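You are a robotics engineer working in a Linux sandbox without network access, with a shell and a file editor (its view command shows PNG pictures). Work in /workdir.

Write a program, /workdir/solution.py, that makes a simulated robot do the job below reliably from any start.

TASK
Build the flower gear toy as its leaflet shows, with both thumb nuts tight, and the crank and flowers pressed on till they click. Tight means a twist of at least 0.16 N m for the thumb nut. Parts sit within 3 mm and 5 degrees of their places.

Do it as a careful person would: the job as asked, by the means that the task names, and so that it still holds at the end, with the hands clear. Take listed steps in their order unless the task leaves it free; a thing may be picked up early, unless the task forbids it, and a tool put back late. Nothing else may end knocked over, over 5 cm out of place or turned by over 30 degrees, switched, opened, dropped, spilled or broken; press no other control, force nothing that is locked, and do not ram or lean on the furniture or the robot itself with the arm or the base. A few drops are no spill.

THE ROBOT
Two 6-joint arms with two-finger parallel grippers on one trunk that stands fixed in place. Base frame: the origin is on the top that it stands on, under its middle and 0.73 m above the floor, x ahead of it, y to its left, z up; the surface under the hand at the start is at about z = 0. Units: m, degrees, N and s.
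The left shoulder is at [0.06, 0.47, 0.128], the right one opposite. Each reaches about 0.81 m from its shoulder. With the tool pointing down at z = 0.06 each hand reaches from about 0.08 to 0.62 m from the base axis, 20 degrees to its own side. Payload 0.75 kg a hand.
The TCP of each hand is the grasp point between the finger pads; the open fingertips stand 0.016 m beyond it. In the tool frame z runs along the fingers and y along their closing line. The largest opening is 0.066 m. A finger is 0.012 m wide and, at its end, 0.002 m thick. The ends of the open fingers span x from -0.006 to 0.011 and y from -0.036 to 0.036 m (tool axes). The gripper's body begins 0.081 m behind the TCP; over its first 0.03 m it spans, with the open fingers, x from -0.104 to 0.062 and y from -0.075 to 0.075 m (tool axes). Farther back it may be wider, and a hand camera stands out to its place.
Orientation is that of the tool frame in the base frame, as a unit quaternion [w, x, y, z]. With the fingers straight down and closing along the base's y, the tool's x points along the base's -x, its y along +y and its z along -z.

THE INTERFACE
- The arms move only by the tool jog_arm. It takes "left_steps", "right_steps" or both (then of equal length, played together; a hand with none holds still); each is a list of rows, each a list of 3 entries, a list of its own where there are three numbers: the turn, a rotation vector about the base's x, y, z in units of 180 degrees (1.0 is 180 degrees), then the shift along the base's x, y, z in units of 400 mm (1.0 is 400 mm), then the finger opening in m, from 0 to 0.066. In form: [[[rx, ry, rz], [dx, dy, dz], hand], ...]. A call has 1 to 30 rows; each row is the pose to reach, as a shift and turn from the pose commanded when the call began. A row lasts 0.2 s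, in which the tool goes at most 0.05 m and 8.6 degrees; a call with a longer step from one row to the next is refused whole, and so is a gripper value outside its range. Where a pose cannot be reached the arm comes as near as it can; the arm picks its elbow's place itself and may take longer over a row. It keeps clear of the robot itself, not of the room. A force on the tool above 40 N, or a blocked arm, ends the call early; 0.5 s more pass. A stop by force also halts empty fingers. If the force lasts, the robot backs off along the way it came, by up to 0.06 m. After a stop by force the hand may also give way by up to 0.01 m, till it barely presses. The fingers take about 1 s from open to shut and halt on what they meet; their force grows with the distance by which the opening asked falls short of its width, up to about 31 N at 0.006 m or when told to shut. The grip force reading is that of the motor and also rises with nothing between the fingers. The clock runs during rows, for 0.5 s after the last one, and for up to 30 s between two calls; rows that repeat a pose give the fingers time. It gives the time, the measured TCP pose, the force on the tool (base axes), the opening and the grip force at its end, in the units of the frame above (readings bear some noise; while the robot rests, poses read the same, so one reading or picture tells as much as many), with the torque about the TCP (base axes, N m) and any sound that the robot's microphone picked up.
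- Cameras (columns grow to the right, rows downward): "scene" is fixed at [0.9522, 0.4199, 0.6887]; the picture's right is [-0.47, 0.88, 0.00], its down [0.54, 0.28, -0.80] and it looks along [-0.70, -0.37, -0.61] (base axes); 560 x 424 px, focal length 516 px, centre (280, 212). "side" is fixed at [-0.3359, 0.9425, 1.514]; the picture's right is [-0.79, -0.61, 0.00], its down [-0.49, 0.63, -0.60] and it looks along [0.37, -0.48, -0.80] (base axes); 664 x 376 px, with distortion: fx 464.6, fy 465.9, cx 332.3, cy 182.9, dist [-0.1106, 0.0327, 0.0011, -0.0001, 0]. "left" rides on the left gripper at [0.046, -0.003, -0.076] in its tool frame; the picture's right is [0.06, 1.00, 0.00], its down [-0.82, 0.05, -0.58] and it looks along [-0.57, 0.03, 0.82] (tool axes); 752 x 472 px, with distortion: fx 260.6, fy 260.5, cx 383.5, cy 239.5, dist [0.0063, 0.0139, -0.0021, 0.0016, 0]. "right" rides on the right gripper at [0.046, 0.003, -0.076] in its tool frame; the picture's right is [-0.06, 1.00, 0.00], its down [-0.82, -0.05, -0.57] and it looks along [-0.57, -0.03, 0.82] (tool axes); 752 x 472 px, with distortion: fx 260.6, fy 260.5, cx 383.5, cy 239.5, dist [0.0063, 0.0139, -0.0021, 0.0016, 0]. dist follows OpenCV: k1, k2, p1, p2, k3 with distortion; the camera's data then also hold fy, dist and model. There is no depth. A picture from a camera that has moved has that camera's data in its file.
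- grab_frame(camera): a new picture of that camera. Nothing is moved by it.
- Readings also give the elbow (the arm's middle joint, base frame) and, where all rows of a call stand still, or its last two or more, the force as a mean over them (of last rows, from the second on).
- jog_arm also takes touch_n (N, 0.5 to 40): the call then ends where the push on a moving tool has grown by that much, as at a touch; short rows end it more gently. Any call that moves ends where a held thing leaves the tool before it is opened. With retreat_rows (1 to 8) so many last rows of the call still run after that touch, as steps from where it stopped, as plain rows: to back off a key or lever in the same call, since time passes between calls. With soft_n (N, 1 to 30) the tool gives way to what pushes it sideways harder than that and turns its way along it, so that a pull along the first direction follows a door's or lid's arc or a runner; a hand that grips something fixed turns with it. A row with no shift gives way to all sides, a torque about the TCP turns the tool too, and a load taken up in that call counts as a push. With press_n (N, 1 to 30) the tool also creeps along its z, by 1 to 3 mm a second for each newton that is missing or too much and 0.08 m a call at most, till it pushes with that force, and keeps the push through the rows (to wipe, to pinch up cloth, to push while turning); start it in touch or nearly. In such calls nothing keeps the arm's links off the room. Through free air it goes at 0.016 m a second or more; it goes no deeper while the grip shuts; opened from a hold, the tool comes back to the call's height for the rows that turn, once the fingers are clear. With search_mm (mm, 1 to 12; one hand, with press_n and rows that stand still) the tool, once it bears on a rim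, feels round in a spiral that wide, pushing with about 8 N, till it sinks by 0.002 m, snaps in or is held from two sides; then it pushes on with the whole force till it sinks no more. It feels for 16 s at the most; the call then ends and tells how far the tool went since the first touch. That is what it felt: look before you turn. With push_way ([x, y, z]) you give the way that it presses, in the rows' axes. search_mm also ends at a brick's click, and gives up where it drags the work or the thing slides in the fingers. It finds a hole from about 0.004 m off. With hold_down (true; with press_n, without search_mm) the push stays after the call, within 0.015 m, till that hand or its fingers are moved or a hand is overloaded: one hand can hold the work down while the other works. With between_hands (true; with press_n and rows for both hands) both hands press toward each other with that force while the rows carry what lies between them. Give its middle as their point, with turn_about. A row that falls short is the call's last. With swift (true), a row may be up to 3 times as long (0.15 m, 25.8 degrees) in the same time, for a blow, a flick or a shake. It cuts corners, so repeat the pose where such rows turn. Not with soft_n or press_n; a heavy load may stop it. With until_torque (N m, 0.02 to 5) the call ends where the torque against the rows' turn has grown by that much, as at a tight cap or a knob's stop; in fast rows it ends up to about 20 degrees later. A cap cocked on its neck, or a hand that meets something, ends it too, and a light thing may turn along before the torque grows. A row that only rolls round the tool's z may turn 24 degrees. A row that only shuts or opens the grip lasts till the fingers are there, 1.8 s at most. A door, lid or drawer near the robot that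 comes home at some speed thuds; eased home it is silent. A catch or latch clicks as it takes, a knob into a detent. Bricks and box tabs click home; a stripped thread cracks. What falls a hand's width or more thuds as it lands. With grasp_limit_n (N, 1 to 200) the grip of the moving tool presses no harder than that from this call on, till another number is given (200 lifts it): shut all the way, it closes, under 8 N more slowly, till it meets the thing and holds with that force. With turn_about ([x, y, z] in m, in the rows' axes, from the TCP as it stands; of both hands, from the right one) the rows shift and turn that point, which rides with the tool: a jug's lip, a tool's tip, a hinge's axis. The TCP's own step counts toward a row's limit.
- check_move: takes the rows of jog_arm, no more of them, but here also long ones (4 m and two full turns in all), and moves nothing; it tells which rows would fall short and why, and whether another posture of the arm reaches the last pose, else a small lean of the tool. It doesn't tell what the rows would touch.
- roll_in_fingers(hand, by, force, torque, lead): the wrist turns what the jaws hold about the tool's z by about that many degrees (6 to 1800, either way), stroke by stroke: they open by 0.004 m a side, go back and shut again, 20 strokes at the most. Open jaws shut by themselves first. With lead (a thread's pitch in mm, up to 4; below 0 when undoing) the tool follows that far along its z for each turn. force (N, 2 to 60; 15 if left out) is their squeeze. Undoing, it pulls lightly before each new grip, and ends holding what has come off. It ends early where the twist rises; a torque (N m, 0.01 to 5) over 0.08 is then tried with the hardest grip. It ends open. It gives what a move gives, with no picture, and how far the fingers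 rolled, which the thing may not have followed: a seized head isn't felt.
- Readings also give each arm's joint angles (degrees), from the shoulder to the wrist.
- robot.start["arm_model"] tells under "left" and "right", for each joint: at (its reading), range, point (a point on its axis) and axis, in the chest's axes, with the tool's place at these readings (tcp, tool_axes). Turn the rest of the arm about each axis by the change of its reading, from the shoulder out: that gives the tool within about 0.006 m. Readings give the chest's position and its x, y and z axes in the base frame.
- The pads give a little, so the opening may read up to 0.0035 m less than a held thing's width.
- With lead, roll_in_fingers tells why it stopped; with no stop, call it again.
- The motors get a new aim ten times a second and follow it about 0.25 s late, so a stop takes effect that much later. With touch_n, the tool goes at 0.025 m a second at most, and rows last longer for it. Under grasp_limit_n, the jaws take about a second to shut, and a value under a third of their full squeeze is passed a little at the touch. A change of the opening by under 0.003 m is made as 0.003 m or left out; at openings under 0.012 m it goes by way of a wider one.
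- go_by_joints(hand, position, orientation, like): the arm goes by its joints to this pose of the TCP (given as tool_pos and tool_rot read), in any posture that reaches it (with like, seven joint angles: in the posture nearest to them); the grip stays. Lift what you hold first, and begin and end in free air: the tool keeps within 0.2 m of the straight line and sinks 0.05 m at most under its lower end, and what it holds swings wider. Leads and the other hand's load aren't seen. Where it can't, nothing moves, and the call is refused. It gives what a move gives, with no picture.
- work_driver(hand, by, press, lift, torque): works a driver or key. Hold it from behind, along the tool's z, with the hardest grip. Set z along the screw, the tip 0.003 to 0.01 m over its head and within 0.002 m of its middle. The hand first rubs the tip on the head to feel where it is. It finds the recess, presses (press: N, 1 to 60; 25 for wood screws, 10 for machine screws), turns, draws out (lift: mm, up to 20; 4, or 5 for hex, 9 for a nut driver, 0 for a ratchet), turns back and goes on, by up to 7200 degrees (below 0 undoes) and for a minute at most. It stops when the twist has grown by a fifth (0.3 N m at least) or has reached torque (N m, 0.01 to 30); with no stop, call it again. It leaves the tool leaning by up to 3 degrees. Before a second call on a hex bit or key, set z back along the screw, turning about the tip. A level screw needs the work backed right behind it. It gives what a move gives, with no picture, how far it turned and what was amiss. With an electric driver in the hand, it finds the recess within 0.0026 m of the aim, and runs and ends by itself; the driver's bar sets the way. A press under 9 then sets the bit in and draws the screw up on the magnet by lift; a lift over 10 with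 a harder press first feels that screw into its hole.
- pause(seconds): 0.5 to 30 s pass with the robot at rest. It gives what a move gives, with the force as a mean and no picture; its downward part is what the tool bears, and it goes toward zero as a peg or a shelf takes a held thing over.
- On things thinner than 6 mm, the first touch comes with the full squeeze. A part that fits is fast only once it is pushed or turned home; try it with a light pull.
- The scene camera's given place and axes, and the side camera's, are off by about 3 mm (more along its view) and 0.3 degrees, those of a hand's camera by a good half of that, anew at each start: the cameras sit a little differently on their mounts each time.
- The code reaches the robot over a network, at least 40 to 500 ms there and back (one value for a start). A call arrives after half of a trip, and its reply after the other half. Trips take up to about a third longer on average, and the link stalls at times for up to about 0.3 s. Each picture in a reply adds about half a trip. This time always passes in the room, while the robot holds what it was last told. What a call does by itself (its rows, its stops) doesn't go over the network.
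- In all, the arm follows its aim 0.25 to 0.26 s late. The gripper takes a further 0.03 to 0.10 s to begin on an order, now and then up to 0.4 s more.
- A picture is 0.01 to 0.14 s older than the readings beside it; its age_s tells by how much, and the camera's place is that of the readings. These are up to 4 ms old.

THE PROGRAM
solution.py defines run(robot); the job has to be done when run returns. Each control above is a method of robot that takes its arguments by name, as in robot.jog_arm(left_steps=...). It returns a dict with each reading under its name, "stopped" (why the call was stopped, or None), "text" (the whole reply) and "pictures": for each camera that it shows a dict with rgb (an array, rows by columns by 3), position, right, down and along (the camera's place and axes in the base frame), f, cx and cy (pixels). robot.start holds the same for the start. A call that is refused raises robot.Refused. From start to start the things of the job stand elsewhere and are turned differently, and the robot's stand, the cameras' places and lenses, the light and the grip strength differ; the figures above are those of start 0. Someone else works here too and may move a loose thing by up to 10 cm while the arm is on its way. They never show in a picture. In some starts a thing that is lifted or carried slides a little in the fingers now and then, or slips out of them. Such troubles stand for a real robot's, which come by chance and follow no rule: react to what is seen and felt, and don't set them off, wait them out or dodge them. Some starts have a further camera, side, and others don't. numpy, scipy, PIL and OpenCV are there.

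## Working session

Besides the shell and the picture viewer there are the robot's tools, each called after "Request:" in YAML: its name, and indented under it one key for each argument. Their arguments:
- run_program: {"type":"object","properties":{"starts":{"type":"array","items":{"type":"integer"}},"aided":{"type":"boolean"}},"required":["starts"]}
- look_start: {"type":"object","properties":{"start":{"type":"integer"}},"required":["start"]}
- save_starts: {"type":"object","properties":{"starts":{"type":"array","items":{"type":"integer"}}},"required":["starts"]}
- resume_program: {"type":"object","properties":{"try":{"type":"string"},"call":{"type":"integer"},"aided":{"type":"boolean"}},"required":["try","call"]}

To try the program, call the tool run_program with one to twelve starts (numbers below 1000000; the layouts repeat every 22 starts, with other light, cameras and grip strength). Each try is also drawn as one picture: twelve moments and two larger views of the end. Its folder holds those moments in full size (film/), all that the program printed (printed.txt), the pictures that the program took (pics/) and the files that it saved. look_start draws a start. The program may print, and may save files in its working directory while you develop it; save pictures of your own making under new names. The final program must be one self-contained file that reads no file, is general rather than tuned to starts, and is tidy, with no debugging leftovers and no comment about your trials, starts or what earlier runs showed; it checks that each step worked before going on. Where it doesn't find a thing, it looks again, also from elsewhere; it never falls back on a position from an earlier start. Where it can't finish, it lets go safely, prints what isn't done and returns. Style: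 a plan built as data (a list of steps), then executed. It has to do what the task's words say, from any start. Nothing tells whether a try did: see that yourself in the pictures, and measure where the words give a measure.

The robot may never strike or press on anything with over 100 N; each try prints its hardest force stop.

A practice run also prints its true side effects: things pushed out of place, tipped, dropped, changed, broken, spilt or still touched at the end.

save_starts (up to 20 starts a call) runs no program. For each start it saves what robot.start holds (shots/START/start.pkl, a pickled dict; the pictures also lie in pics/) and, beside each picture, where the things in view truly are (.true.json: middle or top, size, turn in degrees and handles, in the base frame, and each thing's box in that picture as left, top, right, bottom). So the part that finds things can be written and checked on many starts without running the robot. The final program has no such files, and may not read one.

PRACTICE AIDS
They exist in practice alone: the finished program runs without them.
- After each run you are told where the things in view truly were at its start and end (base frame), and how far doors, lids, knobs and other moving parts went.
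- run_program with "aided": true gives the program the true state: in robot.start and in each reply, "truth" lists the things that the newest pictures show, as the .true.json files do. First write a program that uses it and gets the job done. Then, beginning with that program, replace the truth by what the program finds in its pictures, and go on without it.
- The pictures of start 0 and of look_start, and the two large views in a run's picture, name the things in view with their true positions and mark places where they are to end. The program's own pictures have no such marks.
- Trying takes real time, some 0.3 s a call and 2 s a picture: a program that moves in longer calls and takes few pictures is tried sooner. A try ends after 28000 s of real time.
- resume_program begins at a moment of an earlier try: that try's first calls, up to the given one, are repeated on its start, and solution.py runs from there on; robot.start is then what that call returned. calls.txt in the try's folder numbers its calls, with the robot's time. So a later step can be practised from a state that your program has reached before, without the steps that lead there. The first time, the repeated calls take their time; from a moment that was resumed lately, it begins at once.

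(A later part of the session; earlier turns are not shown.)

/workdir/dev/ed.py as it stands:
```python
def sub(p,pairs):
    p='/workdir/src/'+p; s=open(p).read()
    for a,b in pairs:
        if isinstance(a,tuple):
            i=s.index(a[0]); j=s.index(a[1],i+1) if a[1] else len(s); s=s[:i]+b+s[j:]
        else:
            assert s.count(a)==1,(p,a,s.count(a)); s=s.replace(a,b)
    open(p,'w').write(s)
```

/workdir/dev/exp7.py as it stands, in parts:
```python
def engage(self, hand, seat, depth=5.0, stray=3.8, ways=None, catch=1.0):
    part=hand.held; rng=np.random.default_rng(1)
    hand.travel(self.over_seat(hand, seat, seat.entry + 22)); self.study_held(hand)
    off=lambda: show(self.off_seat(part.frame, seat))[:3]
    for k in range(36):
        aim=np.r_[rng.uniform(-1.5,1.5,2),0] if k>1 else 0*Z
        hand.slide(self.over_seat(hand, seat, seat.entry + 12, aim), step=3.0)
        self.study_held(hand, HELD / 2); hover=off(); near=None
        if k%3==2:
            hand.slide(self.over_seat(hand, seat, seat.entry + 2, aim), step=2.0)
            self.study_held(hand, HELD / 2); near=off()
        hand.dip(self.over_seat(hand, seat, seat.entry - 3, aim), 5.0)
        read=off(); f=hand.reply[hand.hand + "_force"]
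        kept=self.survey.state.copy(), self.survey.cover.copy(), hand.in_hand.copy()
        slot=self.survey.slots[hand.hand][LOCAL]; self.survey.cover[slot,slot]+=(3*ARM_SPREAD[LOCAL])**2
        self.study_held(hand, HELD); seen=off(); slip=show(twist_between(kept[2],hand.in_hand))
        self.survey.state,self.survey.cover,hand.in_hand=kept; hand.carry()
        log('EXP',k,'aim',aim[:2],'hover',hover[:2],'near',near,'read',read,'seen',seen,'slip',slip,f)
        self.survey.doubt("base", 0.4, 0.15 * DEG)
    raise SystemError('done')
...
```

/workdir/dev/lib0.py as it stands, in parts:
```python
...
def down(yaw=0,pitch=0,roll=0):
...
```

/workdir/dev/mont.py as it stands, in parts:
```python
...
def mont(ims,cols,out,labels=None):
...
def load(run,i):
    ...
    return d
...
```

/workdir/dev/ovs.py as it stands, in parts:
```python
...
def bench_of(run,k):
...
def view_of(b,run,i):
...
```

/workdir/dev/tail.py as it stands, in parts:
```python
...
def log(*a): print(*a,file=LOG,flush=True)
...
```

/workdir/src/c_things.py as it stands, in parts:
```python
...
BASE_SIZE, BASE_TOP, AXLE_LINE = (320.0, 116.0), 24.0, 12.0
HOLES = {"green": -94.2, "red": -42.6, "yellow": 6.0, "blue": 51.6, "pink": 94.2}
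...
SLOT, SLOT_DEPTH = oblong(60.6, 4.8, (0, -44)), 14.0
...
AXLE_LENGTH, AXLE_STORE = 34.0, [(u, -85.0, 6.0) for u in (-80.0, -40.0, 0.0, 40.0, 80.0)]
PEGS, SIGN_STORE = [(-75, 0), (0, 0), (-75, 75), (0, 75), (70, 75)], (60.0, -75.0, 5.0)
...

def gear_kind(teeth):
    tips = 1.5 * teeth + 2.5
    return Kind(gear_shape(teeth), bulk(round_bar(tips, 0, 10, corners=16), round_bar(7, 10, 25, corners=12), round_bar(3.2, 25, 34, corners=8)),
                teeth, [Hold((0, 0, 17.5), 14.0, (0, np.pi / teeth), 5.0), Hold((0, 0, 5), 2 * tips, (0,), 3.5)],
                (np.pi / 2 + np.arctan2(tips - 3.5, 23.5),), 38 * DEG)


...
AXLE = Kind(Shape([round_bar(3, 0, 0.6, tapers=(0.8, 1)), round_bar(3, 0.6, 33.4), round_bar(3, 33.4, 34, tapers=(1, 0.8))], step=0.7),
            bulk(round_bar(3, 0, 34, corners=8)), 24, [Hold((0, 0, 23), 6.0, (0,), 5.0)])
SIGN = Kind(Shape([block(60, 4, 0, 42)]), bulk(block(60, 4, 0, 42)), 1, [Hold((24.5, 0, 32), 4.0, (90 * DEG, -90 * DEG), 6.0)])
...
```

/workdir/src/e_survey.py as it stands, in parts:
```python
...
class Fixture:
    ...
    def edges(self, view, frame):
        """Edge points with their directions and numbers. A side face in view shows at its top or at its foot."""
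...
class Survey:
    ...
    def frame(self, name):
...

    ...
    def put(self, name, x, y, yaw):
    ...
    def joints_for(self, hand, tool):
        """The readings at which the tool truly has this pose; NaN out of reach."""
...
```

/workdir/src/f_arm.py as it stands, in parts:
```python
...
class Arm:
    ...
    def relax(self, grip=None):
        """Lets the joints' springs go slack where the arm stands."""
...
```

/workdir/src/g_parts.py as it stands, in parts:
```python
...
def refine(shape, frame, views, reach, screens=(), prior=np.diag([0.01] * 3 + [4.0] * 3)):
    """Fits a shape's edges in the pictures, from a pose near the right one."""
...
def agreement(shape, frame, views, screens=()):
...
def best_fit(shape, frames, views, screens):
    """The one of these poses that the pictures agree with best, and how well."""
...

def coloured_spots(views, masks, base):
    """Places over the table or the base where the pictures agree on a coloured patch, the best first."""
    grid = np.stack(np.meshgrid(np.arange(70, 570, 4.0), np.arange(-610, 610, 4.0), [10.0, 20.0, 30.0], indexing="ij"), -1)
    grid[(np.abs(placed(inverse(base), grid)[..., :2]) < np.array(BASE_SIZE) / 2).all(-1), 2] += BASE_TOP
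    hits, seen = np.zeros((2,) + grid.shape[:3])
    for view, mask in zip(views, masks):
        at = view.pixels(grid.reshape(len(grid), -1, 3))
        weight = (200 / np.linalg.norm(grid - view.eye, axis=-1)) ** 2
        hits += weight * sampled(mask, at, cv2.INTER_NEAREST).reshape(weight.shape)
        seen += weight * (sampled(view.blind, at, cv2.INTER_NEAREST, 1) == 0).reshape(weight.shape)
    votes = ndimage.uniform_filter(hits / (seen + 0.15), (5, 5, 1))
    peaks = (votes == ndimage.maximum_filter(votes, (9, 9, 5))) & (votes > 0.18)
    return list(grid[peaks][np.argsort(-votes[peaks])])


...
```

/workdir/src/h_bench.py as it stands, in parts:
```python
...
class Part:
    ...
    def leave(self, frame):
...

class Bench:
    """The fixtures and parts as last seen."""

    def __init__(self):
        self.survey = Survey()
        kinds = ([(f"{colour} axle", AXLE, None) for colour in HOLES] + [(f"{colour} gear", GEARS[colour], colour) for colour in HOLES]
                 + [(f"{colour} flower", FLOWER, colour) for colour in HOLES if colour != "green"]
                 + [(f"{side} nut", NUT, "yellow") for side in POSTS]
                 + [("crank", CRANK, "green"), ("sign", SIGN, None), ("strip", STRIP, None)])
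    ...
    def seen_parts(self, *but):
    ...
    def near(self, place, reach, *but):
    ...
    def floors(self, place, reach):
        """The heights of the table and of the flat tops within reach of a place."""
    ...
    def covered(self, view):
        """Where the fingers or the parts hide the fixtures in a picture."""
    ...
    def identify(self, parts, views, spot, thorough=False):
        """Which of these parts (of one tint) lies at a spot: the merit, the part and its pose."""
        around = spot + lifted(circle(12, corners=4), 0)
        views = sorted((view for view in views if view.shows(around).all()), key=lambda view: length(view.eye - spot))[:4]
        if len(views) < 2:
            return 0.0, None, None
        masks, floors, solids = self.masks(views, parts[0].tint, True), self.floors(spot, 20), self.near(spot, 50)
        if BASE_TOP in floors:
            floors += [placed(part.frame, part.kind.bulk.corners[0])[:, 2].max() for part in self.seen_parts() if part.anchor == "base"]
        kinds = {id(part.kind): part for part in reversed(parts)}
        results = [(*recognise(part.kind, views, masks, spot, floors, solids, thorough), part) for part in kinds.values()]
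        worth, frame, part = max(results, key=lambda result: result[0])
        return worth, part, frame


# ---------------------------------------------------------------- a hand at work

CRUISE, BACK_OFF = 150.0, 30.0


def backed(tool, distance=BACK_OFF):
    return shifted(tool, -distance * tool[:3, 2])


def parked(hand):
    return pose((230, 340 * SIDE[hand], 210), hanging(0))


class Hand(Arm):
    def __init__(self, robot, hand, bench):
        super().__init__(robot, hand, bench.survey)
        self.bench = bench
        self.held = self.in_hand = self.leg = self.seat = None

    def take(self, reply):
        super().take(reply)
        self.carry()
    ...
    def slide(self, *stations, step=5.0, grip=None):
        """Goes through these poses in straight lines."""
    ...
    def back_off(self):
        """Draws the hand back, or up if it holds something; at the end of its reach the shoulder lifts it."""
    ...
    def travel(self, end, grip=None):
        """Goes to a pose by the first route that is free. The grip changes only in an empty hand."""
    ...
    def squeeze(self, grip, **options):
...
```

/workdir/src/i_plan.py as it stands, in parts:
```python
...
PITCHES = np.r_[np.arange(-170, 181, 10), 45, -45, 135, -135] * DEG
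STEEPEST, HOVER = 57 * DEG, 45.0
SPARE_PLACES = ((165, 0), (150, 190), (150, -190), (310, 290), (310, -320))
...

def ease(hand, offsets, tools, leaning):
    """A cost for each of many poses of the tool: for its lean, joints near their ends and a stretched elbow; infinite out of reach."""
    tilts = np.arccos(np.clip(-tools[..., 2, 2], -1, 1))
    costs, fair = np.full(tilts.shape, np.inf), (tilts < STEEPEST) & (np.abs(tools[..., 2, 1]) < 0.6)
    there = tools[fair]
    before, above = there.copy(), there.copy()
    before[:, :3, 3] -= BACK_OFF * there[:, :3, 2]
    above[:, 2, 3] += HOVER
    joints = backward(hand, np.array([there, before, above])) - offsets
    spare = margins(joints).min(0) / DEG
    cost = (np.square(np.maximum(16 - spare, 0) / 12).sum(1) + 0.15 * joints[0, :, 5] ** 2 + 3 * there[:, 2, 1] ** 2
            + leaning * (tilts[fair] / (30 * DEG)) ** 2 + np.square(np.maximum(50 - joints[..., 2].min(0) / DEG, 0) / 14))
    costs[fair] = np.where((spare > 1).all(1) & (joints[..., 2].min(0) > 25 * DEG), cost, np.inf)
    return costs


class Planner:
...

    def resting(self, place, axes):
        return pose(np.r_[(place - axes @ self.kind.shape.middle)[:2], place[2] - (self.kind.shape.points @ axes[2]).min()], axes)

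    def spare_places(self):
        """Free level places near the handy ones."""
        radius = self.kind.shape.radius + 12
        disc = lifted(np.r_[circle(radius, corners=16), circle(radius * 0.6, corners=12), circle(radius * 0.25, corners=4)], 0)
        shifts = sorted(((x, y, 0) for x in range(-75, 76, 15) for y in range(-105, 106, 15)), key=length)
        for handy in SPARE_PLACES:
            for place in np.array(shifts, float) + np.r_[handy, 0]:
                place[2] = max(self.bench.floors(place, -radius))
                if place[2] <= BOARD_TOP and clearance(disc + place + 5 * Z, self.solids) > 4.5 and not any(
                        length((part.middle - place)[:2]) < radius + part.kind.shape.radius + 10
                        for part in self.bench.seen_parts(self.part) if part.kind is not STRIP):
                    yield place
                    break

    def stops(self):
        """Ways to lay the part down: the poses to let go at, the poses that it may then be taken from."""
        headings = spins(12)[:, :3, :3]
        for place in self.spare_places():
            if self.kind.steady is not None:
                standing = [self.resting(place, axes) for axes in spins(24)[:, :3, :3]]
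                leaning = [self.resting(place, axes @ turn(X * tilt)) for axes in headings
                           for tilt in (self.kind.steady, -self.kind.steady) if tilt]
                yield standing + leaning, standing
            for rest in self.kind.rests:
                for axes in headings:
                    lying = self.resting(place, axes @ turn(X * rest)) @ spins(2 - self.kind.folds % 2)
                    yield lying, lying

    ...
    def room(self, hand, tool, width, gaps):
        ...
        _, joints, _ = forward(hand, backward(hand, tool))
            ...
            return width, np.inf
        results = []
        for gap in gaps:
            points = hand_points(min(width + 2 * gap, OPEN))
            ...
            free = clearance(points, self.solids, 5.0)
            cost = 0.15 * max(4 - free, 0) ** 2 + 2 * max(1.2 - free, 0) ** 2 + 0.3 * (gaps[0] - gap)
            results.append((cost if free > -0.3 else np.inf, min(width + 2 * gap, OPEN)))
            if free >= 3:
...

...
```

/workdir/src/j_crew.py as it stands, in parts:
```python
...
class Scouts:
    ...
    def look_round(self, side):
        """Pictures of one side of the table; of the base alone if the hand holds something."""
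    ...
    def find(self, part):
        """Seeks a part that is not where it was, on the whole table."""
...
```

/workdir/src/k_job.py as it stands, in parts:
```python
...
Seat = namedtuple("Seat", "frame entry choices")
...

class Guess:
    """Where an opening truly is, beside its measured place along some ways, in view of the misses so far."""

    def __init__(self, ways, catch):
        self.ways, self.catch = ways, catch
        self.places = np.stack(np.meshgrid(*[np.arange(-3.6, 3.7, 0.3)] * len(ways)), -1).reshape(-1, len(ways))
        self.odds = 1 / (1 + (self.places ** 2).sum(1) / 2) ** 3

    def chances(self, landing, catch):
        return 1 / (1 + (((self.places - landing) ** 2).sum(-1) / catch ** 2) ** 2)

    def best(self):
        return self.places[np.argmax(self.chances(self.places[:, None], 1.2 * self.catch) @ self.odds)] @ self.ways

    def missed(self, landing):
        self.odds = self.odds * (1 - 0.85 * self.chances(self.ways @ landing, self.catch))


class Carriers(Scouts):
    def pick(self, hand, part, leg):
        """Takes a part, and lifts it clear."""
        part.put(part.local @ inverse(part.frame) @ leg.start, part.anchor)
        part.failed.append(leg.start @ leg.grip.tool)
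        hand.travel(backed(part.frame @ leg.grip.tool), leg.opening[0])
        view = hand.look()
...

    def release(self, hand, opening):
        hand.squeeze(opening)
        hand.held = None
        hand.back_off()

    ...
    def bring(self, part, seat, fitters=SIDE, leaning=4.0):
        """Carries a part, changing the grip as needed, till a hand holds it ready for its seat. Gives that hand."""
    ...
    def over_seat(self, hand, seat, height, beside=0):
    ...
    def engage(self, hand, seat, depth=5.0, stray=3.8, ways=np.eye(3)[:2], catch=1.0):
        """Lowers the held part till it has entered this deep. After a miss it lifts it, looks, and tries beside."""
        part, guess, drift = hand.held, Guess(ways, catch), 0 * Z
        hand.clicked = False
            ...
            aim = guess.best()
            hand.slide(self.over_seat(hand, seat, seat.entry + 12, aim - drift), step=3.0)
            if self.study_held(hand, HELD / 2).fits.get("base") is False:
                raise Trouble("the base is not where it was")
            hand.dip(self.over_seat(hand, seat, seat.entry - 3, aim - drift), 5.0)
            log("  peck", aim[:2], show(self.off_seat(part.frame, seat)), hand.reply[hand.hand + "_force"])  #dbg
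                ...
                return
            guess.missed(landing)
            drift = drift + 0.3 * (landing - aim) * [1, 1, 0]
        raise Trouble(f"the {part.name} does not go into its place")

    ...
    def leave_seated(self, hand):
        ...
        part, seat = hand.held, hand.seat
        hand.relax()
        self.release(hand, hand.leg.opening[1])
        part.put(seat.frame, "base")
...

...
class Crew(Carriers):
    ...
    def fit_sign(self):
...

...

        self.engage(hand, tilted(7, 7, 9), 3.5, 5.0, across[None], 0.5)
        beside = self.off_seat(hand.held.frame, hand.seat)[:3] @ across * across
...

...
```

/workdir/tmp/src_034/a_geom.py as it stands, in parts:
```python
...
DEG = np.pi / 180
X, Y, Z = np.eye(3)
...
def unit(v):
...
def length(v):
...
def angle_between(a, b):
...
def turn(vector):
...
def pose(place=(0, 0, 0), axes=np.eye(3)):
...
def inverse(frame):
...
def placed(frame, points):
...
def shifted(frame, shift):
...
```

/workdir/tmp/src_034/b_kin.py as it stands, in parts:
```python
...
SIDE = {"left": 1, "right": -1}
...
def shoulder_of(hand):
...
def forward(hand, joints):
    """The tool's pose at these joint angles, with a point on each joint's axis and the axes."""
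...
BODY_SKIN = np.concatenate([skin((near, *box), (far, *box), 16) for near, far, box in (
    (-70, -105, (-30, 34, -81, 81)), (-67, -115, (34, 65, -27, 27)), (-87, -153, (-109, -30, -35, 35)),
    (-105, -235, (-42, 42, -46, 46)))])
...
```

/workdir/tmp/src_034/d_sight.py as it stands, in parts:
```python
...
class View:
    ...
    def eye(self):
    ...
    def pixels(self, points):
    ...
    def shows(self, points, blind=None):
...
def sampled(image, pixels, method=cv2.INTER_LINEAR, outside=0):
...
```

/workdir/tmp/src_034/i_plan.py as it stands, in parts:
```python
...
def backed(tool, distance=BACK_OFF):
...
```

```bash
cd /workdir/dev; python3 - <<'EOF'
from ed import sub
sub('k_job.py',[(('class Guess:','class Carriers(Scouts):'),'''class Guess:
    """Which aim leads into an opening, beside its measured place along some ways, in view of the misses so far.

    A part that misses is pushed aside on the rim, so where it ends tells only a little of where it came down."""

    def __init__(self, ways, catch):
        self.ways, self.catch, self.strays = ways, catch, []
        self.places = np.stack(np.meshgrid(*[np.arange(-3.6, 3.7, 0.3)] * len(ways)), -1).reshape(-1, len(ways))
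        self.odds = np.ones(len(self.places))

    def chances(self, aim):
        return 1 / (1 + (((self.places - aim) ** 2).sum(-1) / self.catch ** 2) ** 2)

    def best(self):
        centre = -0.3 * np.mean(self.strays or [0], 0)
        odds = self.odds / (1 + ((self.places - centre) ** 2).sum(1) / 1.5) ** 3
        return self.places[np.argmax(self.chances(self.places[:, None]) @ odds)] @ self.ways

    def missed(self, aim, landing):
        self.strays.append(self.ways @ (landing - aim))
        self.odds *= 1 - 0.8 * self.chances(self.ways @ aim)


'''),
("part, guess, drift = hand.held, Guess(ways, catch), 0 * Z","part, guess = hand.held, Guess(ways, catch)"),
("seat.entry + 12, aim - drift)","seat.entry + 12, aim)"),("seat.entry - 3, aim - drift)","seat.entry - 3, aim)"),
("""            guess.missed(landing)
            drift = drift + 0.3 * (landing - aim) * [1, 1, 0]
""","""            guess.missed(aim, landing)
"""),
("across[None], 0.5)","across[None], 0.7)"),
("""    def release(self, hand, opening):
        hand.squeeze(opening)""","""    def release(self, hand, opening):
        hand.relax()
        hand.squeeze(opening)"""),
("""        hand.relax()
        self.release(hand, hand.leg.opening[1])""","""        self.release(hand, hand.leg.opening[1])"""),
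])
sub('i_plan.py',[("""        results = []
        for gap in gaps:""","""        crowding = 0.7 * max(0, *[SHOULDER_ROOM - shoulder_gap(hand, self.bench.survey.joints_for(hand, at)) for at in (tool, backed(tool))])
        results = []
        for gap in gaps:"""),
("+ 0.3 * (gaps[0] - gap)","+ 0.3 * (gaps[0] - gap) + crowding"),
("STEEPEST, HOVER = 57 * DEG, 45.0","STEEPEST, HOVER, SHOULDER_ROOM = 57 * DEG, 45.0, 97.0"),
("def ease(hand, offsets",'''def shoulder_gap(hand, joints):
    """How far the gripper's body is from the shoulder by the readings, which is what the robot guards itself by."""
    return np.linalg.norm(placed(forward(hand, joints)[0], BODY_SKIN) - shoulder_of(hand), axis=1).min()


def ease(hand, offsets''')])
EOF
grep -n "class Carriers" -B4 -A2 ../src/k_job.py; cat t_plan2.py; python3 - <<'EOF'
import sys; sys.path.insert(0,'/workdir/src')
from k_job import *
np.set_printoptions(precision=1,suppress=True,linewidth=200)
for L in ([1.3,1.8],[0,0]):
    g=Guess(np.eye(3)[:2],1.0); out=[]
    for k in range(16):
        a=g.best(); out.append(a[:2].round(1).tolist()); g.missed(a,a+np.r_[L,0])
    print(out)
g=Guess(X[None],0.7); out=[]
for k in range(16):
    a=g.best(); out.append(a[0].round(1).item()); g.missed(a,a+0.5*X)
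print(out)
EOF
```

```text
39-        self.strays.append(self.ways @ (landing - aim))
40-        self.odds *= 1 - 0.8 * self.chances(self.ways @ aim)
41-
42-
43:class Carriers(Scouts):
44-    def pick(self, hand, part, leg):
45-        """Takes a part, and lifts it clear."""
from ovs import *
import i_plan,k_job,h_bench,time,glob
i_plan.log=lambda *a:0
def describe(T): return 't%d y%d'%(angle_between(T[:3,2],-Z)/DEG,np.arctan2(-T[0,1],T[1,1])/DEG)
def seat_of(name):
    c=name.split()[0]
    if 'axle' in name: return pose((HOLES[c],AXLE_LINE,10)),24,SIDE,4.0
    if 'gear' in name: return flat_pose(HOLES[c],AXLE_LINE,0,BASE_TOP),TEETH[c],SIDE,4.0
    if name=='strip': return pose((0,AXLE_LINE,POST_TOP)),1,SIDE,4.0
    if 'nut' in name: return pose((POSTS[c],AXLE_LINE,NUT_SEAT)),12,[c],400.0
    if name=='sign': return pose((*SLOT.mean(0),10)),1,SIDE,4.0
    return pose((HOLES['green' if name=='crank' else c],AXLE_LINE,HUB_TOP)),24,SIDE,4.0
ORDER=[f'{c} axle' for c in HOLES]+[f'{c} gear' for c in("red","blue","green","yellow","pink")]+['strip','right nut','left nut']+[f'{c} flower' for c in("blue","red","yellow","pink")]+['crank','sign']
rng=np.random.default_rng(0)
for run in sys.argv[2:]:
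    b=bench_of(run,1); out=[]
    for name in ORDER:
        p=b.parts[name]; F,n,fit,lean=seat_of(name)
        if p.local is None: out.append(name+' MISSING'); continue
        F0=p.frame; res=[]
        for k in range(int(sys.argv[1]) if not p.slim else 1):
            p.leave(nudged(F0,rng.normal(size=6)*[.7,.7,.5,DEG,DEG,DEG]*(k>0)))
            pl=Planner(b,p,b.survey.frame('base')@F@spins(n),fit,lean); costs=[]
            i_plan.log=lambda *a:costs.append(a[0].split()[1]+'/%d'%a[1])
            leg=pl.first_leg()
            res.append('NONE' if leg is None else ('shift ' if pl.goals.shape[0]!=n else '')+costs[-1])
        if any(r[0] in'Ns' or float(r.split('/')[0])>19 for r in res): out.append(f'{name} {p.middle.round()} {res}')
        p.put(F,'base')
        if name=='strip': b.survey.known.discard('strip')
    print(run,int(run.split('start')[1])%22,out,flush=True)
[[-0.0, -0.0], [-0.6, -0.9], [-0.6, -0.6], [0.3, -0.9], [-1.2, -0.0], [-0.6, -1.8], [0.3, 0.6], [-1.8, -0.9], [1.2, -0.9], [-1.2, 0.9], [0.3, -2.1], [1.2, 0.6], [-1.8, -1.8], [-2.1, 0.3], [-0.3, 1.5], [1.5, -1.5]]
[[-0.0, -0.0], [-0.0, -0.0], [-0.0, -0.0], [0.6, 0.6], [-0.9, -0.6], [0.9, -0.9], [-0.9, 0.9], [-0.3, -1.5], [0.9, 1.2], [-1.5, 0.3], [1.8, -0.3], [-0.3, 1.8], [-1.5, -1.2], [0.9, -1.8], [1.8, 0.9], [-1.8, 1.2]]
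[-0.0, -0.6, 0.6, -0.9, 0.9, -1.5, -0.0, 1.8, -2.1, -0.3, 1.5, -2.7, -1.2, 2.7, 0.6, -3.0]
```

```bash
cd /workdir; cat > dev/exp8.py <<'EOF'
def drop(self,name,shift,opening):
    part=self.parts[name]
    seat=Seat(pose((*SLOT.mean(0), BASE_TOP - SLOT_DEPTH)), SLOT_DEPTH, 1) if name=='sign' else Seat(pose((HOLES[name.split()[0]], AXLE_LINE, 10)), 14, 24)
    hand=self.bring(part,seat)
    if shift=='seat': hand.travel(self.over_seat(hand,hand.seat,seat.entry+22,np.array([6.,5,0])))
    elif length(shift): hand.slide(shifted(hand.tool,np.array(shift,float)),step=20.0)
    hand.squeeze(opening); hand.squeeze(opening+8); hand.held=None; log('DROP',name,part.frame[:3,3]); part.put(None); hand.back_off()
def rounds(self):
    for side in SIDE:
        log('ROUND',side,self.robot.n); self.look_round(side)
Crew.drop=drop; Crew.rounds=rounds
PLAN=[('survey_table',),('drop','green axle',(0,0,0),10),('drop','yellow axle',(-8,5,10),12),('drop','pink axle',(-45,-60,30),12),('drop','red axle','seat',12),('drop','sign',(3,0,0),9),('rounds',)]
EOF
python3 dev/build.py exp=exp8 stop=50
```

```text
2271 lines
```

Request:
run_program:
  starts: [132,133,134,135]
  aided: true

```text
start 132: the program ran to its end; ended at 250 s after 143 calls; force stops 0; side effects: none; picture: runs/042_start132/film.png
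truly, at the start (base frame, m): gear toy base middle [0.283, -0.021, 0.027], turned -92.0 degrees; steel axle middle [0.225, 0.37, 0.022], turned -90.0 degrees; green hub gear middle [0.282, 0.22, 0.034], turned 115.0 degrees; steel axle middle [0.225, 0.33, 0.022], turned -90.0 degrees; red hub gear middle [0.41, 0.419, 0.031], turned -84.0 degrees; steel axle middle [0.225, 0.29, 0.022], turned -90.0 degrees; yellow hub gear middle [0.32, 0.391, 0.034], turned -133.0 degrees; steel axle middle [0.225, 0.25, 0.022], turned -90.0 degrees; blue hub gear middle [0.38, 0.215, 0.034], turned -39.0 degrees; steel axle middle [0.225, 0.21, 0.022], turned -90.0 degrees; pink hub gear middle [0.376, 0.305, 0.034], turned -134.0 degrees; bridge strip middle [0.403, -0.043, 0.018], turned -89.0 degrees; gift sign middle [0.235, -0.4, 0.026], turned -90.0 degrees; green crank middle [0.282, -0.345, 0.025], turned -24.0 degrees; red flower middle [0.328, -0.25, 0.028], turned -172.0 degrees; yellow flower middle [0.412, -0.294, 0.028], turned -161.0 degrees
truly, at the end (base frame, m): gear toy base middle [0.283, -0.021, 0.027], turned -92.0 degrees; steel axle middle [0.225, 0.371, 0.022], turned -56.0 degrees; green hub gear middle [0.282, 0.22, 0.034], turned 115.0 degrees; red hub gear middle [0.41, 0.42, 0.031], turned -85.0 degrees; yellow hub gear middle [0.32, 0.391, 0.034], turned -134.0 degrees; steel axle middle [0.225, 0.251, 0.022], turned -90.0 degrees; blue hub gear middle [0.38, 0.215, 0.034], turned -39.0 degrees; pink hub gear middle [0.376, 0.305, 0.034], turned -135.0 degrees; bridge strip middle [0.403, -0.043, 0.018], turned -89.0 degrees; gift sign middle [0.214, -0.406, 0.019], turned -91.0 degrees; green crank middle [0.282, -0.345, 0.025], turned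 -24.0 degrees; red flower middle [0.328, -0.25, 0.028], turned -172.0 degrees; yellow flower middle [0.412, -0.294, 0.028], turned -161.0 degrees; blue flower middle [0.391, -0.36, 0.028], turned 25.0 degrees; pink flower middle [0.335, -0.459, 0.028], turned -97.0 degrees; thumb nut middle [0.177, -0.017, 0.007], turned 170.0 degrees

start 133: the program ran to its end; ended at 258 s after 143 calls; force stops 0; side effects: none; picture: runs/042_start133/film.png
truly, at the start (base frame, m): gear toy base middle [0.284, -0.035, 0.027], turned -93.0 degrees; green hub gear middle [0.289, 0.174, 0.034], turned 175.0 degrees; red hub gear middle [0.409, 0.373, 0.034], turned 107.0 degrees; yellow hub gear middle [0.279, 0.329, 0.034], turned 117.0 degrees; blue hub gear middle [0.388, 0.266, 0.034], turned 168.0 degrees; pink hub gear middle [0.309, 0.46, 0.011], turned 160.0 degrees; bridge strip middle [0.394, -0.011, 0.018], turned -91.0 degrees; gift sign middle [0.242, -0.427, 0.026], turned -89.0 degrees; green crank middle [0.375, -0.47, 0.025], turned -70.0 degrees; red flower middle [0.284, -0.436, 0.028], turned -64.0 degrees; yellow flower middle [0.418, -0.366, 0.028], turned 12.0 degrees; blue flower middle [0.349, -0.408, 0.028], turned -1.0 degrees; pink flower middle [0.342, -0.315, 0.028], turned 170.0 degrees; thumb nut middle [0.179, -0.023, 0.007], turned -97.0 degrees; thumb nut middle [0.288, -0.266, 0.024], turned -12.0 degrees; bridge rest middle [0.394, -0.011, 0.007], turned -91.0 degrees
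truly, at the end (base frame, m): gear toy base middle [0.284, -0.035, 0.027], turned -93.0 degrees; steel axle middle [0.224, 0.37, 0.022], turned -75.0 degrees; green hub gear middle [0.288, 0.174, 0.034], turned 175.0 degrees; red hub gear middle [0.408, 0.373, 0.034], turned 107.0 degrees; yellow hub gear middle [0.274, 0.255, 0.034], turned 136.0 degrees; steel axle middle [0.224, 0.25, 0.022], turned -90.0 degrees; blue hub gear middle [0.387, 0.266, 0.034], turned 168.0 degrees; pink hub gear middle [0.309, 0.46, 0.011], turned 160.0 degrees; bridge strip middle [0.394, -0.011, 0.018], turned -91.0 degrees; gift sign middle [0.243, -0.428, 0.032], turned -89.0 degrees; green crank middle [0.375, -0.47, 0.025], turned -70.0 degrees; red flower middle [0.284, -0.436, 0.028], turned -64.0 degrees; yellow flower middle [0.418, -0.366, 0.028], turned 12.0 degrees; blue flower middle [0.349, -0.408, 0.028], turned -1.0 degrees; pink flower middle [0.342, -0.315, 0.028], turned 170.0 degrees; thumb nut middle [0.179, -0.023, 0.007], turned -97.0 degrees

start 134: the program ran to its end; ended at 276 s after 143 calls; force stops 0; side effects: none; picture: runs/042_start134/film.png
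truly, at the start (base frame, m): gear toy base middle [0.28, -0.025, 0.027], turned -90.0 degrees; green hub gear middle [0.287, 0.243, 0.034], turned -85.0 degrees; red hub gear middle [0.39, 0.393, 0.034], turned 67.0 degrees; yellow hub gear middle [0.28, 0.356, 0.034], turned -51.0 degrees; blue hub gear middle [0.371, 0.193, 0.034], turned 33.0 degrees; pink hub gear middle [0.373, 0.295, 0.034], turned -17.0 degrees; bridge strip middle [0.4, -0.025, 0.018], turned -90.0 degrees; gift sign middle [0.235, -0.4, 0.026], turned -90.0 degrees; green crank middle [0.38, -0.179, 0.008], turned -98.0 degrees; red flower middle [0.391, -0.356, 0.028], turned -135.0 degrees; yellow flower middle [0.303, -0.438, 0.028], turned -135.0 degrees; blue flower middle [0.33, -0.375, 0.028], turned 41.0 degrees; pink flower middle [0.276, -0.298, 0.028], turned -90.0 degrees; thumb nut middle [0.185, -0.221, 0.007], turned -46.0 degrees; thumb nut middle [0.204, -0.329, 0.024], turned -15.0 degrees; bridge rest middle [0.4, -0.025, 0.007], turned -90.0 degrees
truly, at the end (base frame, m): gear toy base middle [0.28, -0.025, 0.027], turned -90.0 degrees; green hub gear middle [0.286, 0.244, 0.034], turned -85.0 degrees; steel axle middle [0.297, 0.02, 0.041], turned -59.0 degrees; red hub gear middle [0.391, 0.393, 0.034], turned 66.0 degrees; yellow hub gear middle [0.28, 0.358, 0.034], turned -51.0 degrees; blue hub gear middle [0.369, 0.193, 0.034], turned 33.0 degrees; pink hub gear middle [0.372, 0.296, 0.034], turned -17.0 degrees; bridge strip middle [0.4, -0.025, 0.018], turned -90.0 degrees; gift sign middle [0.216, -0.404, 0.019], turned -91.0 degrees; green crank middle [0.38, -0.179, 0.008], turned -98.0 degrees; red flower middle [0.391, -0.356, 0.028], turned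 -135.0 degrees; yellow flower middle [0.303, -0.438, 0.028], turned -135.0 degrees; blue flower middle [0.33, -0.375, 0.028], turned 41.0 degrees; pink flower middle [0.276, -0.298, 0.028], turned -90.0 degrees; thumb nut middle [0.185, -0.221, 0.007], turned -46.0 degrees; thumb nut middle [0.204, -0.329, 0.024], turned -15.0 degrees

start 135: the program ran to its end; ended at 296 s after 149 calls; force stops 0; side effects: none; picture: runs/042_start135/film.png
truly, at the start (base frame, m): gear toy base middle [0.293, 0.041, 0.027], turned -89.0 degrees; steel axle middle [0.225, 0.42, 0.022], turned -90.0 degrees; green hub gear middle [0.295, 0.295, 0.034], turned -90.0 degrees; steel axle middle [0.225, 0.38, 0.022], turned -90.0 degrees; red hub gear middle [0.43, 0.411, 0.031], turned 95.0 degrees; yellow hub gear middle [0.295, 0.385, 0.034], turned -56.0 degrees; blue hub gear middle [0.38, 0.265, 0.034], turned -39.0 degrees; pink hub gear middle [0.272, 0.456, 0.034], turned 37.0 degrees; bridge strip middle [0.399, 0.029, 0.018], turned -90.0 degrees; gift sign middle [0.235, -0.35, 0.026], turned -90.0 degrees; green crank middle [0.315, -0.197, 0.025], turned -4.0 degrees; red flower middle [0.486, -0.421, 0.011], turned -74.0 degrees; yellow flower middle [0.309, -0.355, 0.028], turned 102.0 degrees; blue flower middle [0.218, -0.427, 0.011], turned 73.0 degrees; pink flower middle [0.434, -0.145, 0.017], turned 172.0 degrees; thumb nut middle [0.176, -0.147, 0.007], turned 13.0 degrees
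truly, at the end (base frame, m): gear toy base middle [0.293, 0.041, 0.027], turned -89.0 degrees; steel axle middle [0.224, 0.421, 0.022], turned -132.0 degrees; green hub gear middle [0.294, 0.296, 0.034], turned -90.0 degrees; steel axle middle [0.31, 0.088, 0.041], turned -65.0 degrees; red hub gear middle [0.43, 0.411, 0.03], turned 95.0 degrees; steel axle middle [0.214, 0.348, 0.034], turned -89.0 degrees; yellow hub gear middle [0.295, 0.385, 0.034], turned -56.0 degrees; blue hub gear middle [0.379, 0.266, 0.034], turned -39.0 degrees; steel axle middle [0.182, 0.203, 0.017], turned -92.0 degrees; pink hub gear middle [0.272, 0.457, 0.034], turned 37.0 degrees; bridge strip middle [0.399, 0.029, 0.018], turned -90.0 degrees; gift sign middle [0.233, -0.352, 0.032], turned -90.0 degrees; green crank middle [0.314, -0.198, 0.025], turned -5.0 degrees; red flower middle [0.486, -0.421, 0.011], turned -74.0 degrees; yellow flower middle [0.307, -0.355, 0.028], turned 102.0 degrees; blue flower middle [0.218, -0.427, 0.011], turned 73.0 degrees
```

```bash
cd /workdir/dev; grep -h "ROUND\|DROP" ../runs/042_*/log.txt | tr '\n' ';'; python3 - <<'EOF'
from mont import *
import re
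ims=[]
for s in (132,133,134,135):
    run=f'042_start{s}'; txt=open(f'/workdir/runs/{run}/log.txt').read(); a,b=map(int,re.findall(r'ROUND \w+ (\d+)',txt))
    for i in (a,a+4,b+4): ims.append(cv2.resize(load(run,i)['rgb'][:380,60:700],None,fx=.75,fy=.75,interpolation=cv2.INTER_AREA))
mont(ims,3,'/workdir/tmp/a.png')
EOF
```

```text
DROP green axle [227.85 374.09  27.19];DROP yellow axle [219.9  300.34  37.15];DROP pink axle [185.76 153.45  56.39];DROP red axle [306.73  28.37  44.67];DROP sign [ 247.22 -397.23   26.91];ROUND left 31;ROUND right 39;DROP green axle [224.84 369.94  26.39];DROP yellow axle [219.3  295.7   36.17];DROP pink axle [184.33 146.97  56.92];DROP red axle [303.87  13.1   42.84];DROP sign [ 244.26 -429.14   25.67];ROUND left 31;ROUND right 39;DROP green axle [205.08 361.28  28.57];DROP yellow axle [206.05 287.21  36.88];DROP pink axle [176.77 141.17  56.58];DROP red axle [300.98  20.7   43.89];DROP sign [ 245.35 -401.98   27.73];ROUND left 31;ROUND right 39;DROP green axle [227.42 419.49  26.66];DROP yellow axle [216.71 346.63  37.32];DROP pink axle [183.22 200.88  56.14];DROP red axle [311.14  86.42  45.48];DROP sign [ 234.36 -351.68   26.14];ROUND left 34;ROUND right 42;
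```

View /workdir/tmp/a.png

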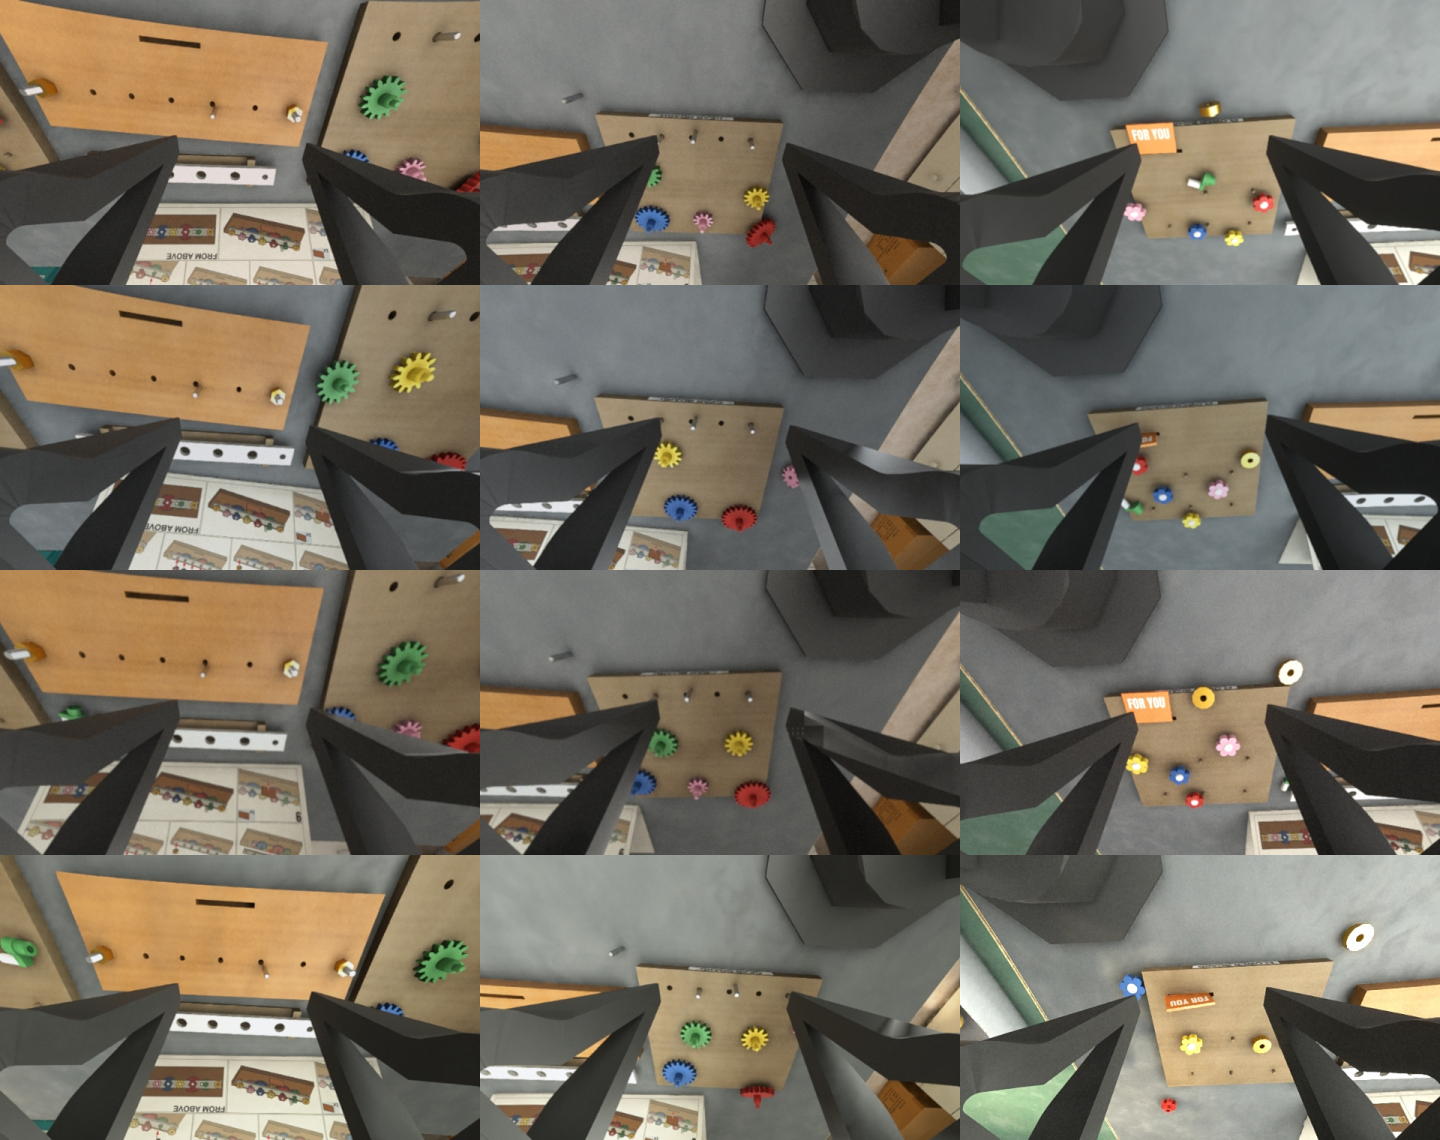

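```bash
cd /workdir/dev; python3 - <<'EOF'
from ed import sub
sub('g_parts.py',[("def coloured_spots(views, masks, base):",'''def prominence(shape, frame, shifts, view, hidden):
    """How well a shape's silhouette shows in a picture, for many shifts of it."""
    points, ways, outer = shape.edges(placed(inverse(frame), view.eye))
    some = np.flatnonzero(outer)[np.linspace(0, outer.sum() - 1, 36).astype(int)]
    points, ways = placed(frame, points[some]), ways[some] @ frame[:3, :3].T
    across = 1.4 * unit(np.cross(points - view.eye, ways))
    one, other = (view.pixels(shifts[:, None] + points + side * across) for side in (-1, 1))
    steps = np.abs(np.float32(sampled(view.rgb, one)) - sampled(view.rgb, other)).sum(2)
    return np.where(sampled(hidden, one, cv2.INTER_NEAREST, 1), 0.2, np.minimum(steps / 30, 1)).mean(1)


def coloured_spots(views, masks, base):''')])
sub('c_things.py',[("""def gear_kind(teeth):""",'''def resting(shape, place, axes):
    """The pose at which a shape with these axes rests on a level place, with its middle above it."""
    return pose(np.r_[(place - axes @ shape.middle)[:2], place[2] - (shape.points @ axes[2]).min()], axes)


def gear_kind(teeth):''')])
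s=open('/workdir/src/i_plan.py').read()
a=s.index("    def resting(self"); b=s.index("    def spare_places")
s=s[:a]+s[b:]
s=s.replace("self.resting(place","resting(self.kind.shape, place")
open('/workdir/src/i_plan.py','w').write(s)
sub('h_bench.py',[("""        return worth, part, frame

""",'''        return worth, part, frame

    def search(self, part, views, spot, span):
        """The best pose of a slim part that stands, lies or sticks in a hole near a spot, and how well the pictures agree."""
        shape, steps = part.kind.shape, np.arange(-span, span + 1, 2.0)
        places = np.array([(x, y, max(self.floors((x, y, 0), 0))) for x in spot[0] + steps for y in spot[1] + steps])
        yaws = np.arange(0, np.pi, 3 / shape.radius)
        attitudes = [turn(Z * yaw) @ turn(X * tilt) for tilt in (0, np.pi / 2) for yaw in yaws if tilt or not yaw or part.kind is SIGN]
        hidden, finds = [self.covered(view) for view in views], []
        for axes in attitudes:
            frame = resting(shape, spot * [1, 1, 0], axes)
            shifts = places - spot * [1, 1, 0]
            scores = sum(prominence(shape, frame, shifts, view, mask) for view, mask in zip(views, hidden)).reshape(len(steps), -1)
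            peaks = np.flatnonzero(scores == ndimage.maximum_filter(scores, 7))
            finds += [(scores.flat[peak], shifted(frame, shifts[peak])) for peak in peaks]
        guesses = [frame for _, frame in sorted(finds, key=lambda find: -find[0])[:12]]
        guesses += [self.survey.frame(name) @ pose(place) for name, place in SOCKETS[id(part.kind)]]
        screens = self.near(spot * [1, 1, 0], span + 60)
        taken = [other.middle for other in self.seen_parts()]
        fits = [refine(shape, guess, views, 5, screens) for guess in guesses if length((guess[:3, 3] - spot)[:2]) < 1.5 * span]
        self.dbg = sorted([(round(agreement(shape, f, views, screens), 2), placed(f, shape.middle).round(), round(angle_between(f[:3, 2], Z) / DEG)) for f in fits], key=lambda r: -r[0])  #dbg
        return best_fit(shape, [fit for fit in fits if all(length(placed(fit, shape.middle) - other) > 6 for other in taken)], views, screens)

'''),("class Bench:",'''SOCKETS = {id(AXLE): [("gear board", place) for place in AXLE_STORE] + [("base", (u, AXLE_LINE, 10)) for u in HOLES.values()],
           id(SIGN): [("flower board", SIGN_STORE), ("base", (*SLOT.mean(0), BASE_TOP - SLOT_DEPTH))]}


class Bench:''')])
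EOF
cat > t_lost.py <<'EOF'
from ovs import *
import re,time
for s in sys.argv[1:]:
    run=s; txt=open(f'/workdir/runs/{run}/log.txt').read(); a,c=map(int,re.findall(r'ROUND \w+ (\d+)',txt))
    b=bench_of(run,6); views=[view_of(b,run,i) for i in range(a,c+8)]
    drops={n:np.array(p.split(),float) for n,p in re.findall(r'DROP ([a-z ]+) \[(.*?)\]',txt)}
    for n,spot in drops.items():
        vs=sorted((v for v in views if v.shows(spot*[1,1,0]+[0,0,25]).all()),key=lambda v:length(v.eye-spot))[:4]; t=time.time()
        F,ag=b.search(b.parts[n],vs,spot,30 if 'axle' in n else 50)
        print(run,n,spot.round(),len(vs),'%.1fs'%(time.time()-t),'->',placed(F,b.parts[n].kind.shape.middle).round(1),'%.2f'%ag,[(r[0].item(),r[1].astype(int).tolist(),r[2]) for r in b.dbg if length(r[1]-b.dbg[0][1])>6][:2],b.dbg[0][2])
        b.parts[n].leave(F)
EOF
python3 t_lost.py 042_start132 042_start133 042_start134 042_start135
```

```text
042_start132 green axle [228. 374.  27.] 4 0.7s -> [205.5 365.4   3.4] 0.54 [(0.49, [229, 373, 22], 2), (0.4, [228, 373, 31], 4)] 99
042_start132 yellow axle [220. 300.  37.] 4 1.0s -> [219.8 299.3  34.2] 0.63 [(0.63, [206, 296, 5], 91), (0.62, [207, 271, 2], 99)] 1
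042_start132 pink axle [186. 153.  56.] 3 0.5s -> [186.7 154.4  17.4] 0.69 [(0.44, [222, 170, -1], 90), (0.28, [220, 171, 2], 91)] 1
042_start132 red axle [307.  28.  45.] 4 0.8s -> [307.5  28.3  40.8] 0.66 [(0.44, [314, 14, 24], 98), (0.43, [314, 15, 24], 98)] 1
042_start132 sign [ 247. -397.   27.] 4 4.2s -> [ 224.3 -403.6   18.9] 0.81 [(0.31, [204, -397, 14], 3), (0.22, [247, -402, 43], 2)] 91
042_start133 green axle [225. 370.  26.] 4 1.0s -> [203.5 391.9   4.9] 0.66 [(0.6, [203, 370, 5], 89), (0.58, [204, 362, 2], 99)] 89
042_start133 yellow axle [219. 296.  36.] 4 1.0s -> [204.4 329.    2.9] 0.69 [(0.66, [204, 313, 4], 91), (0.63, [204, 294, 4], 88)] 79
042_start133 pink axle [184. 147.  57.] 3 0.6s -> [182.1 145.3  17.4] 0.67 [(0.5, [202, 181, 5], 83), (0.38, [219, 170, -4], 100)] 0
042_start133 red axle [304.  13.  43.] 4 0.9s -> [303.2  11.6  41. ] 0.58 [(0.35, [300, 6, 22], 10), (0.33, [306, 19, 27], 73)] 0
042_start133 sign [ 244. -429.   26.] 4 4.4s -> [ 243.6 -427.9   33.6] 0.60 [(0.57, [244, -426, 28], 2), (0.52, [243, -421, 36], 2)] 3
042_start134 green axle [205. 361.  29.] 4 0.8s -> [186.1 336.4   3.8] 0.55 [(0.38, [207, 363, 21], 2), (0.37, [210, 321, 13], 5)] 88
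042_start134 yellow axle [206. 287.  37.] 4 0.9s -> [200.1 282.   20.7] 0.38 [(0.37, [210, 321, 13], 5), (0.35, [208, 287, 34], 7)] 109
042_start134 pink axle [177. 141.  57.] 3 0.5s -> [177.1 141.7  19.3] 0.67 [(0.25, [198, 167, 3], 82), (0.24, [200, 157, 24], 8)] 1
042_start134 red axle [301.  21.  44.] 4 0.9s -> [300.4  19.9  41.1] 0.58 [(0.39, [295, 18, 28], 8), (0.33, [302, 31, 23], 98)] 0
042_start134 sign [ 245. -402.   28.] 4 4.2s -> [ 223.3 -404.9   19.2] 0.78 [(0.32, [242, -405, 20], 3), (0.3, [245, -405, 43], 4)] 90
042_start135 green axle [227. 419.  27.] 4 0.7s -> [204.5 437.    5.2] 0.66 [(0.62, [204, 423, 5], 92), (0.49, [227, 419, 22], 2)] 90
042_start135 yellow axle [217. 347.  37.] 4 0.8s -> [204.4 352.2   3.3] 0.64 [(0.58, [217, 347, 34], 1), (0.58, [204, 343, 5], 93)] 93
042_start135 pink axle [183. 201.  56.] 2 0.4s -> [183.8 201.4  17.1] 0.64 [(0.5, [203, 231, 1], 78), (0.34, [217, 219, 3], 85)] 0
042_start135 red axle [311.  86.  45.] 4 0.8s -> [311.1  86.6  41. ] 0.64 [(0.51, [309, 96, 20], 109), (0.42, [305, 82, 22], 8)] 1
042_start135 sign [ 234. -352.   26.] 4 4.1s -> [ 231.5 -352.9   31.9] 0.83 [(0.3, [236, -366, 37], 8), (0.25, [227, -349, 35], 1)] 12
```

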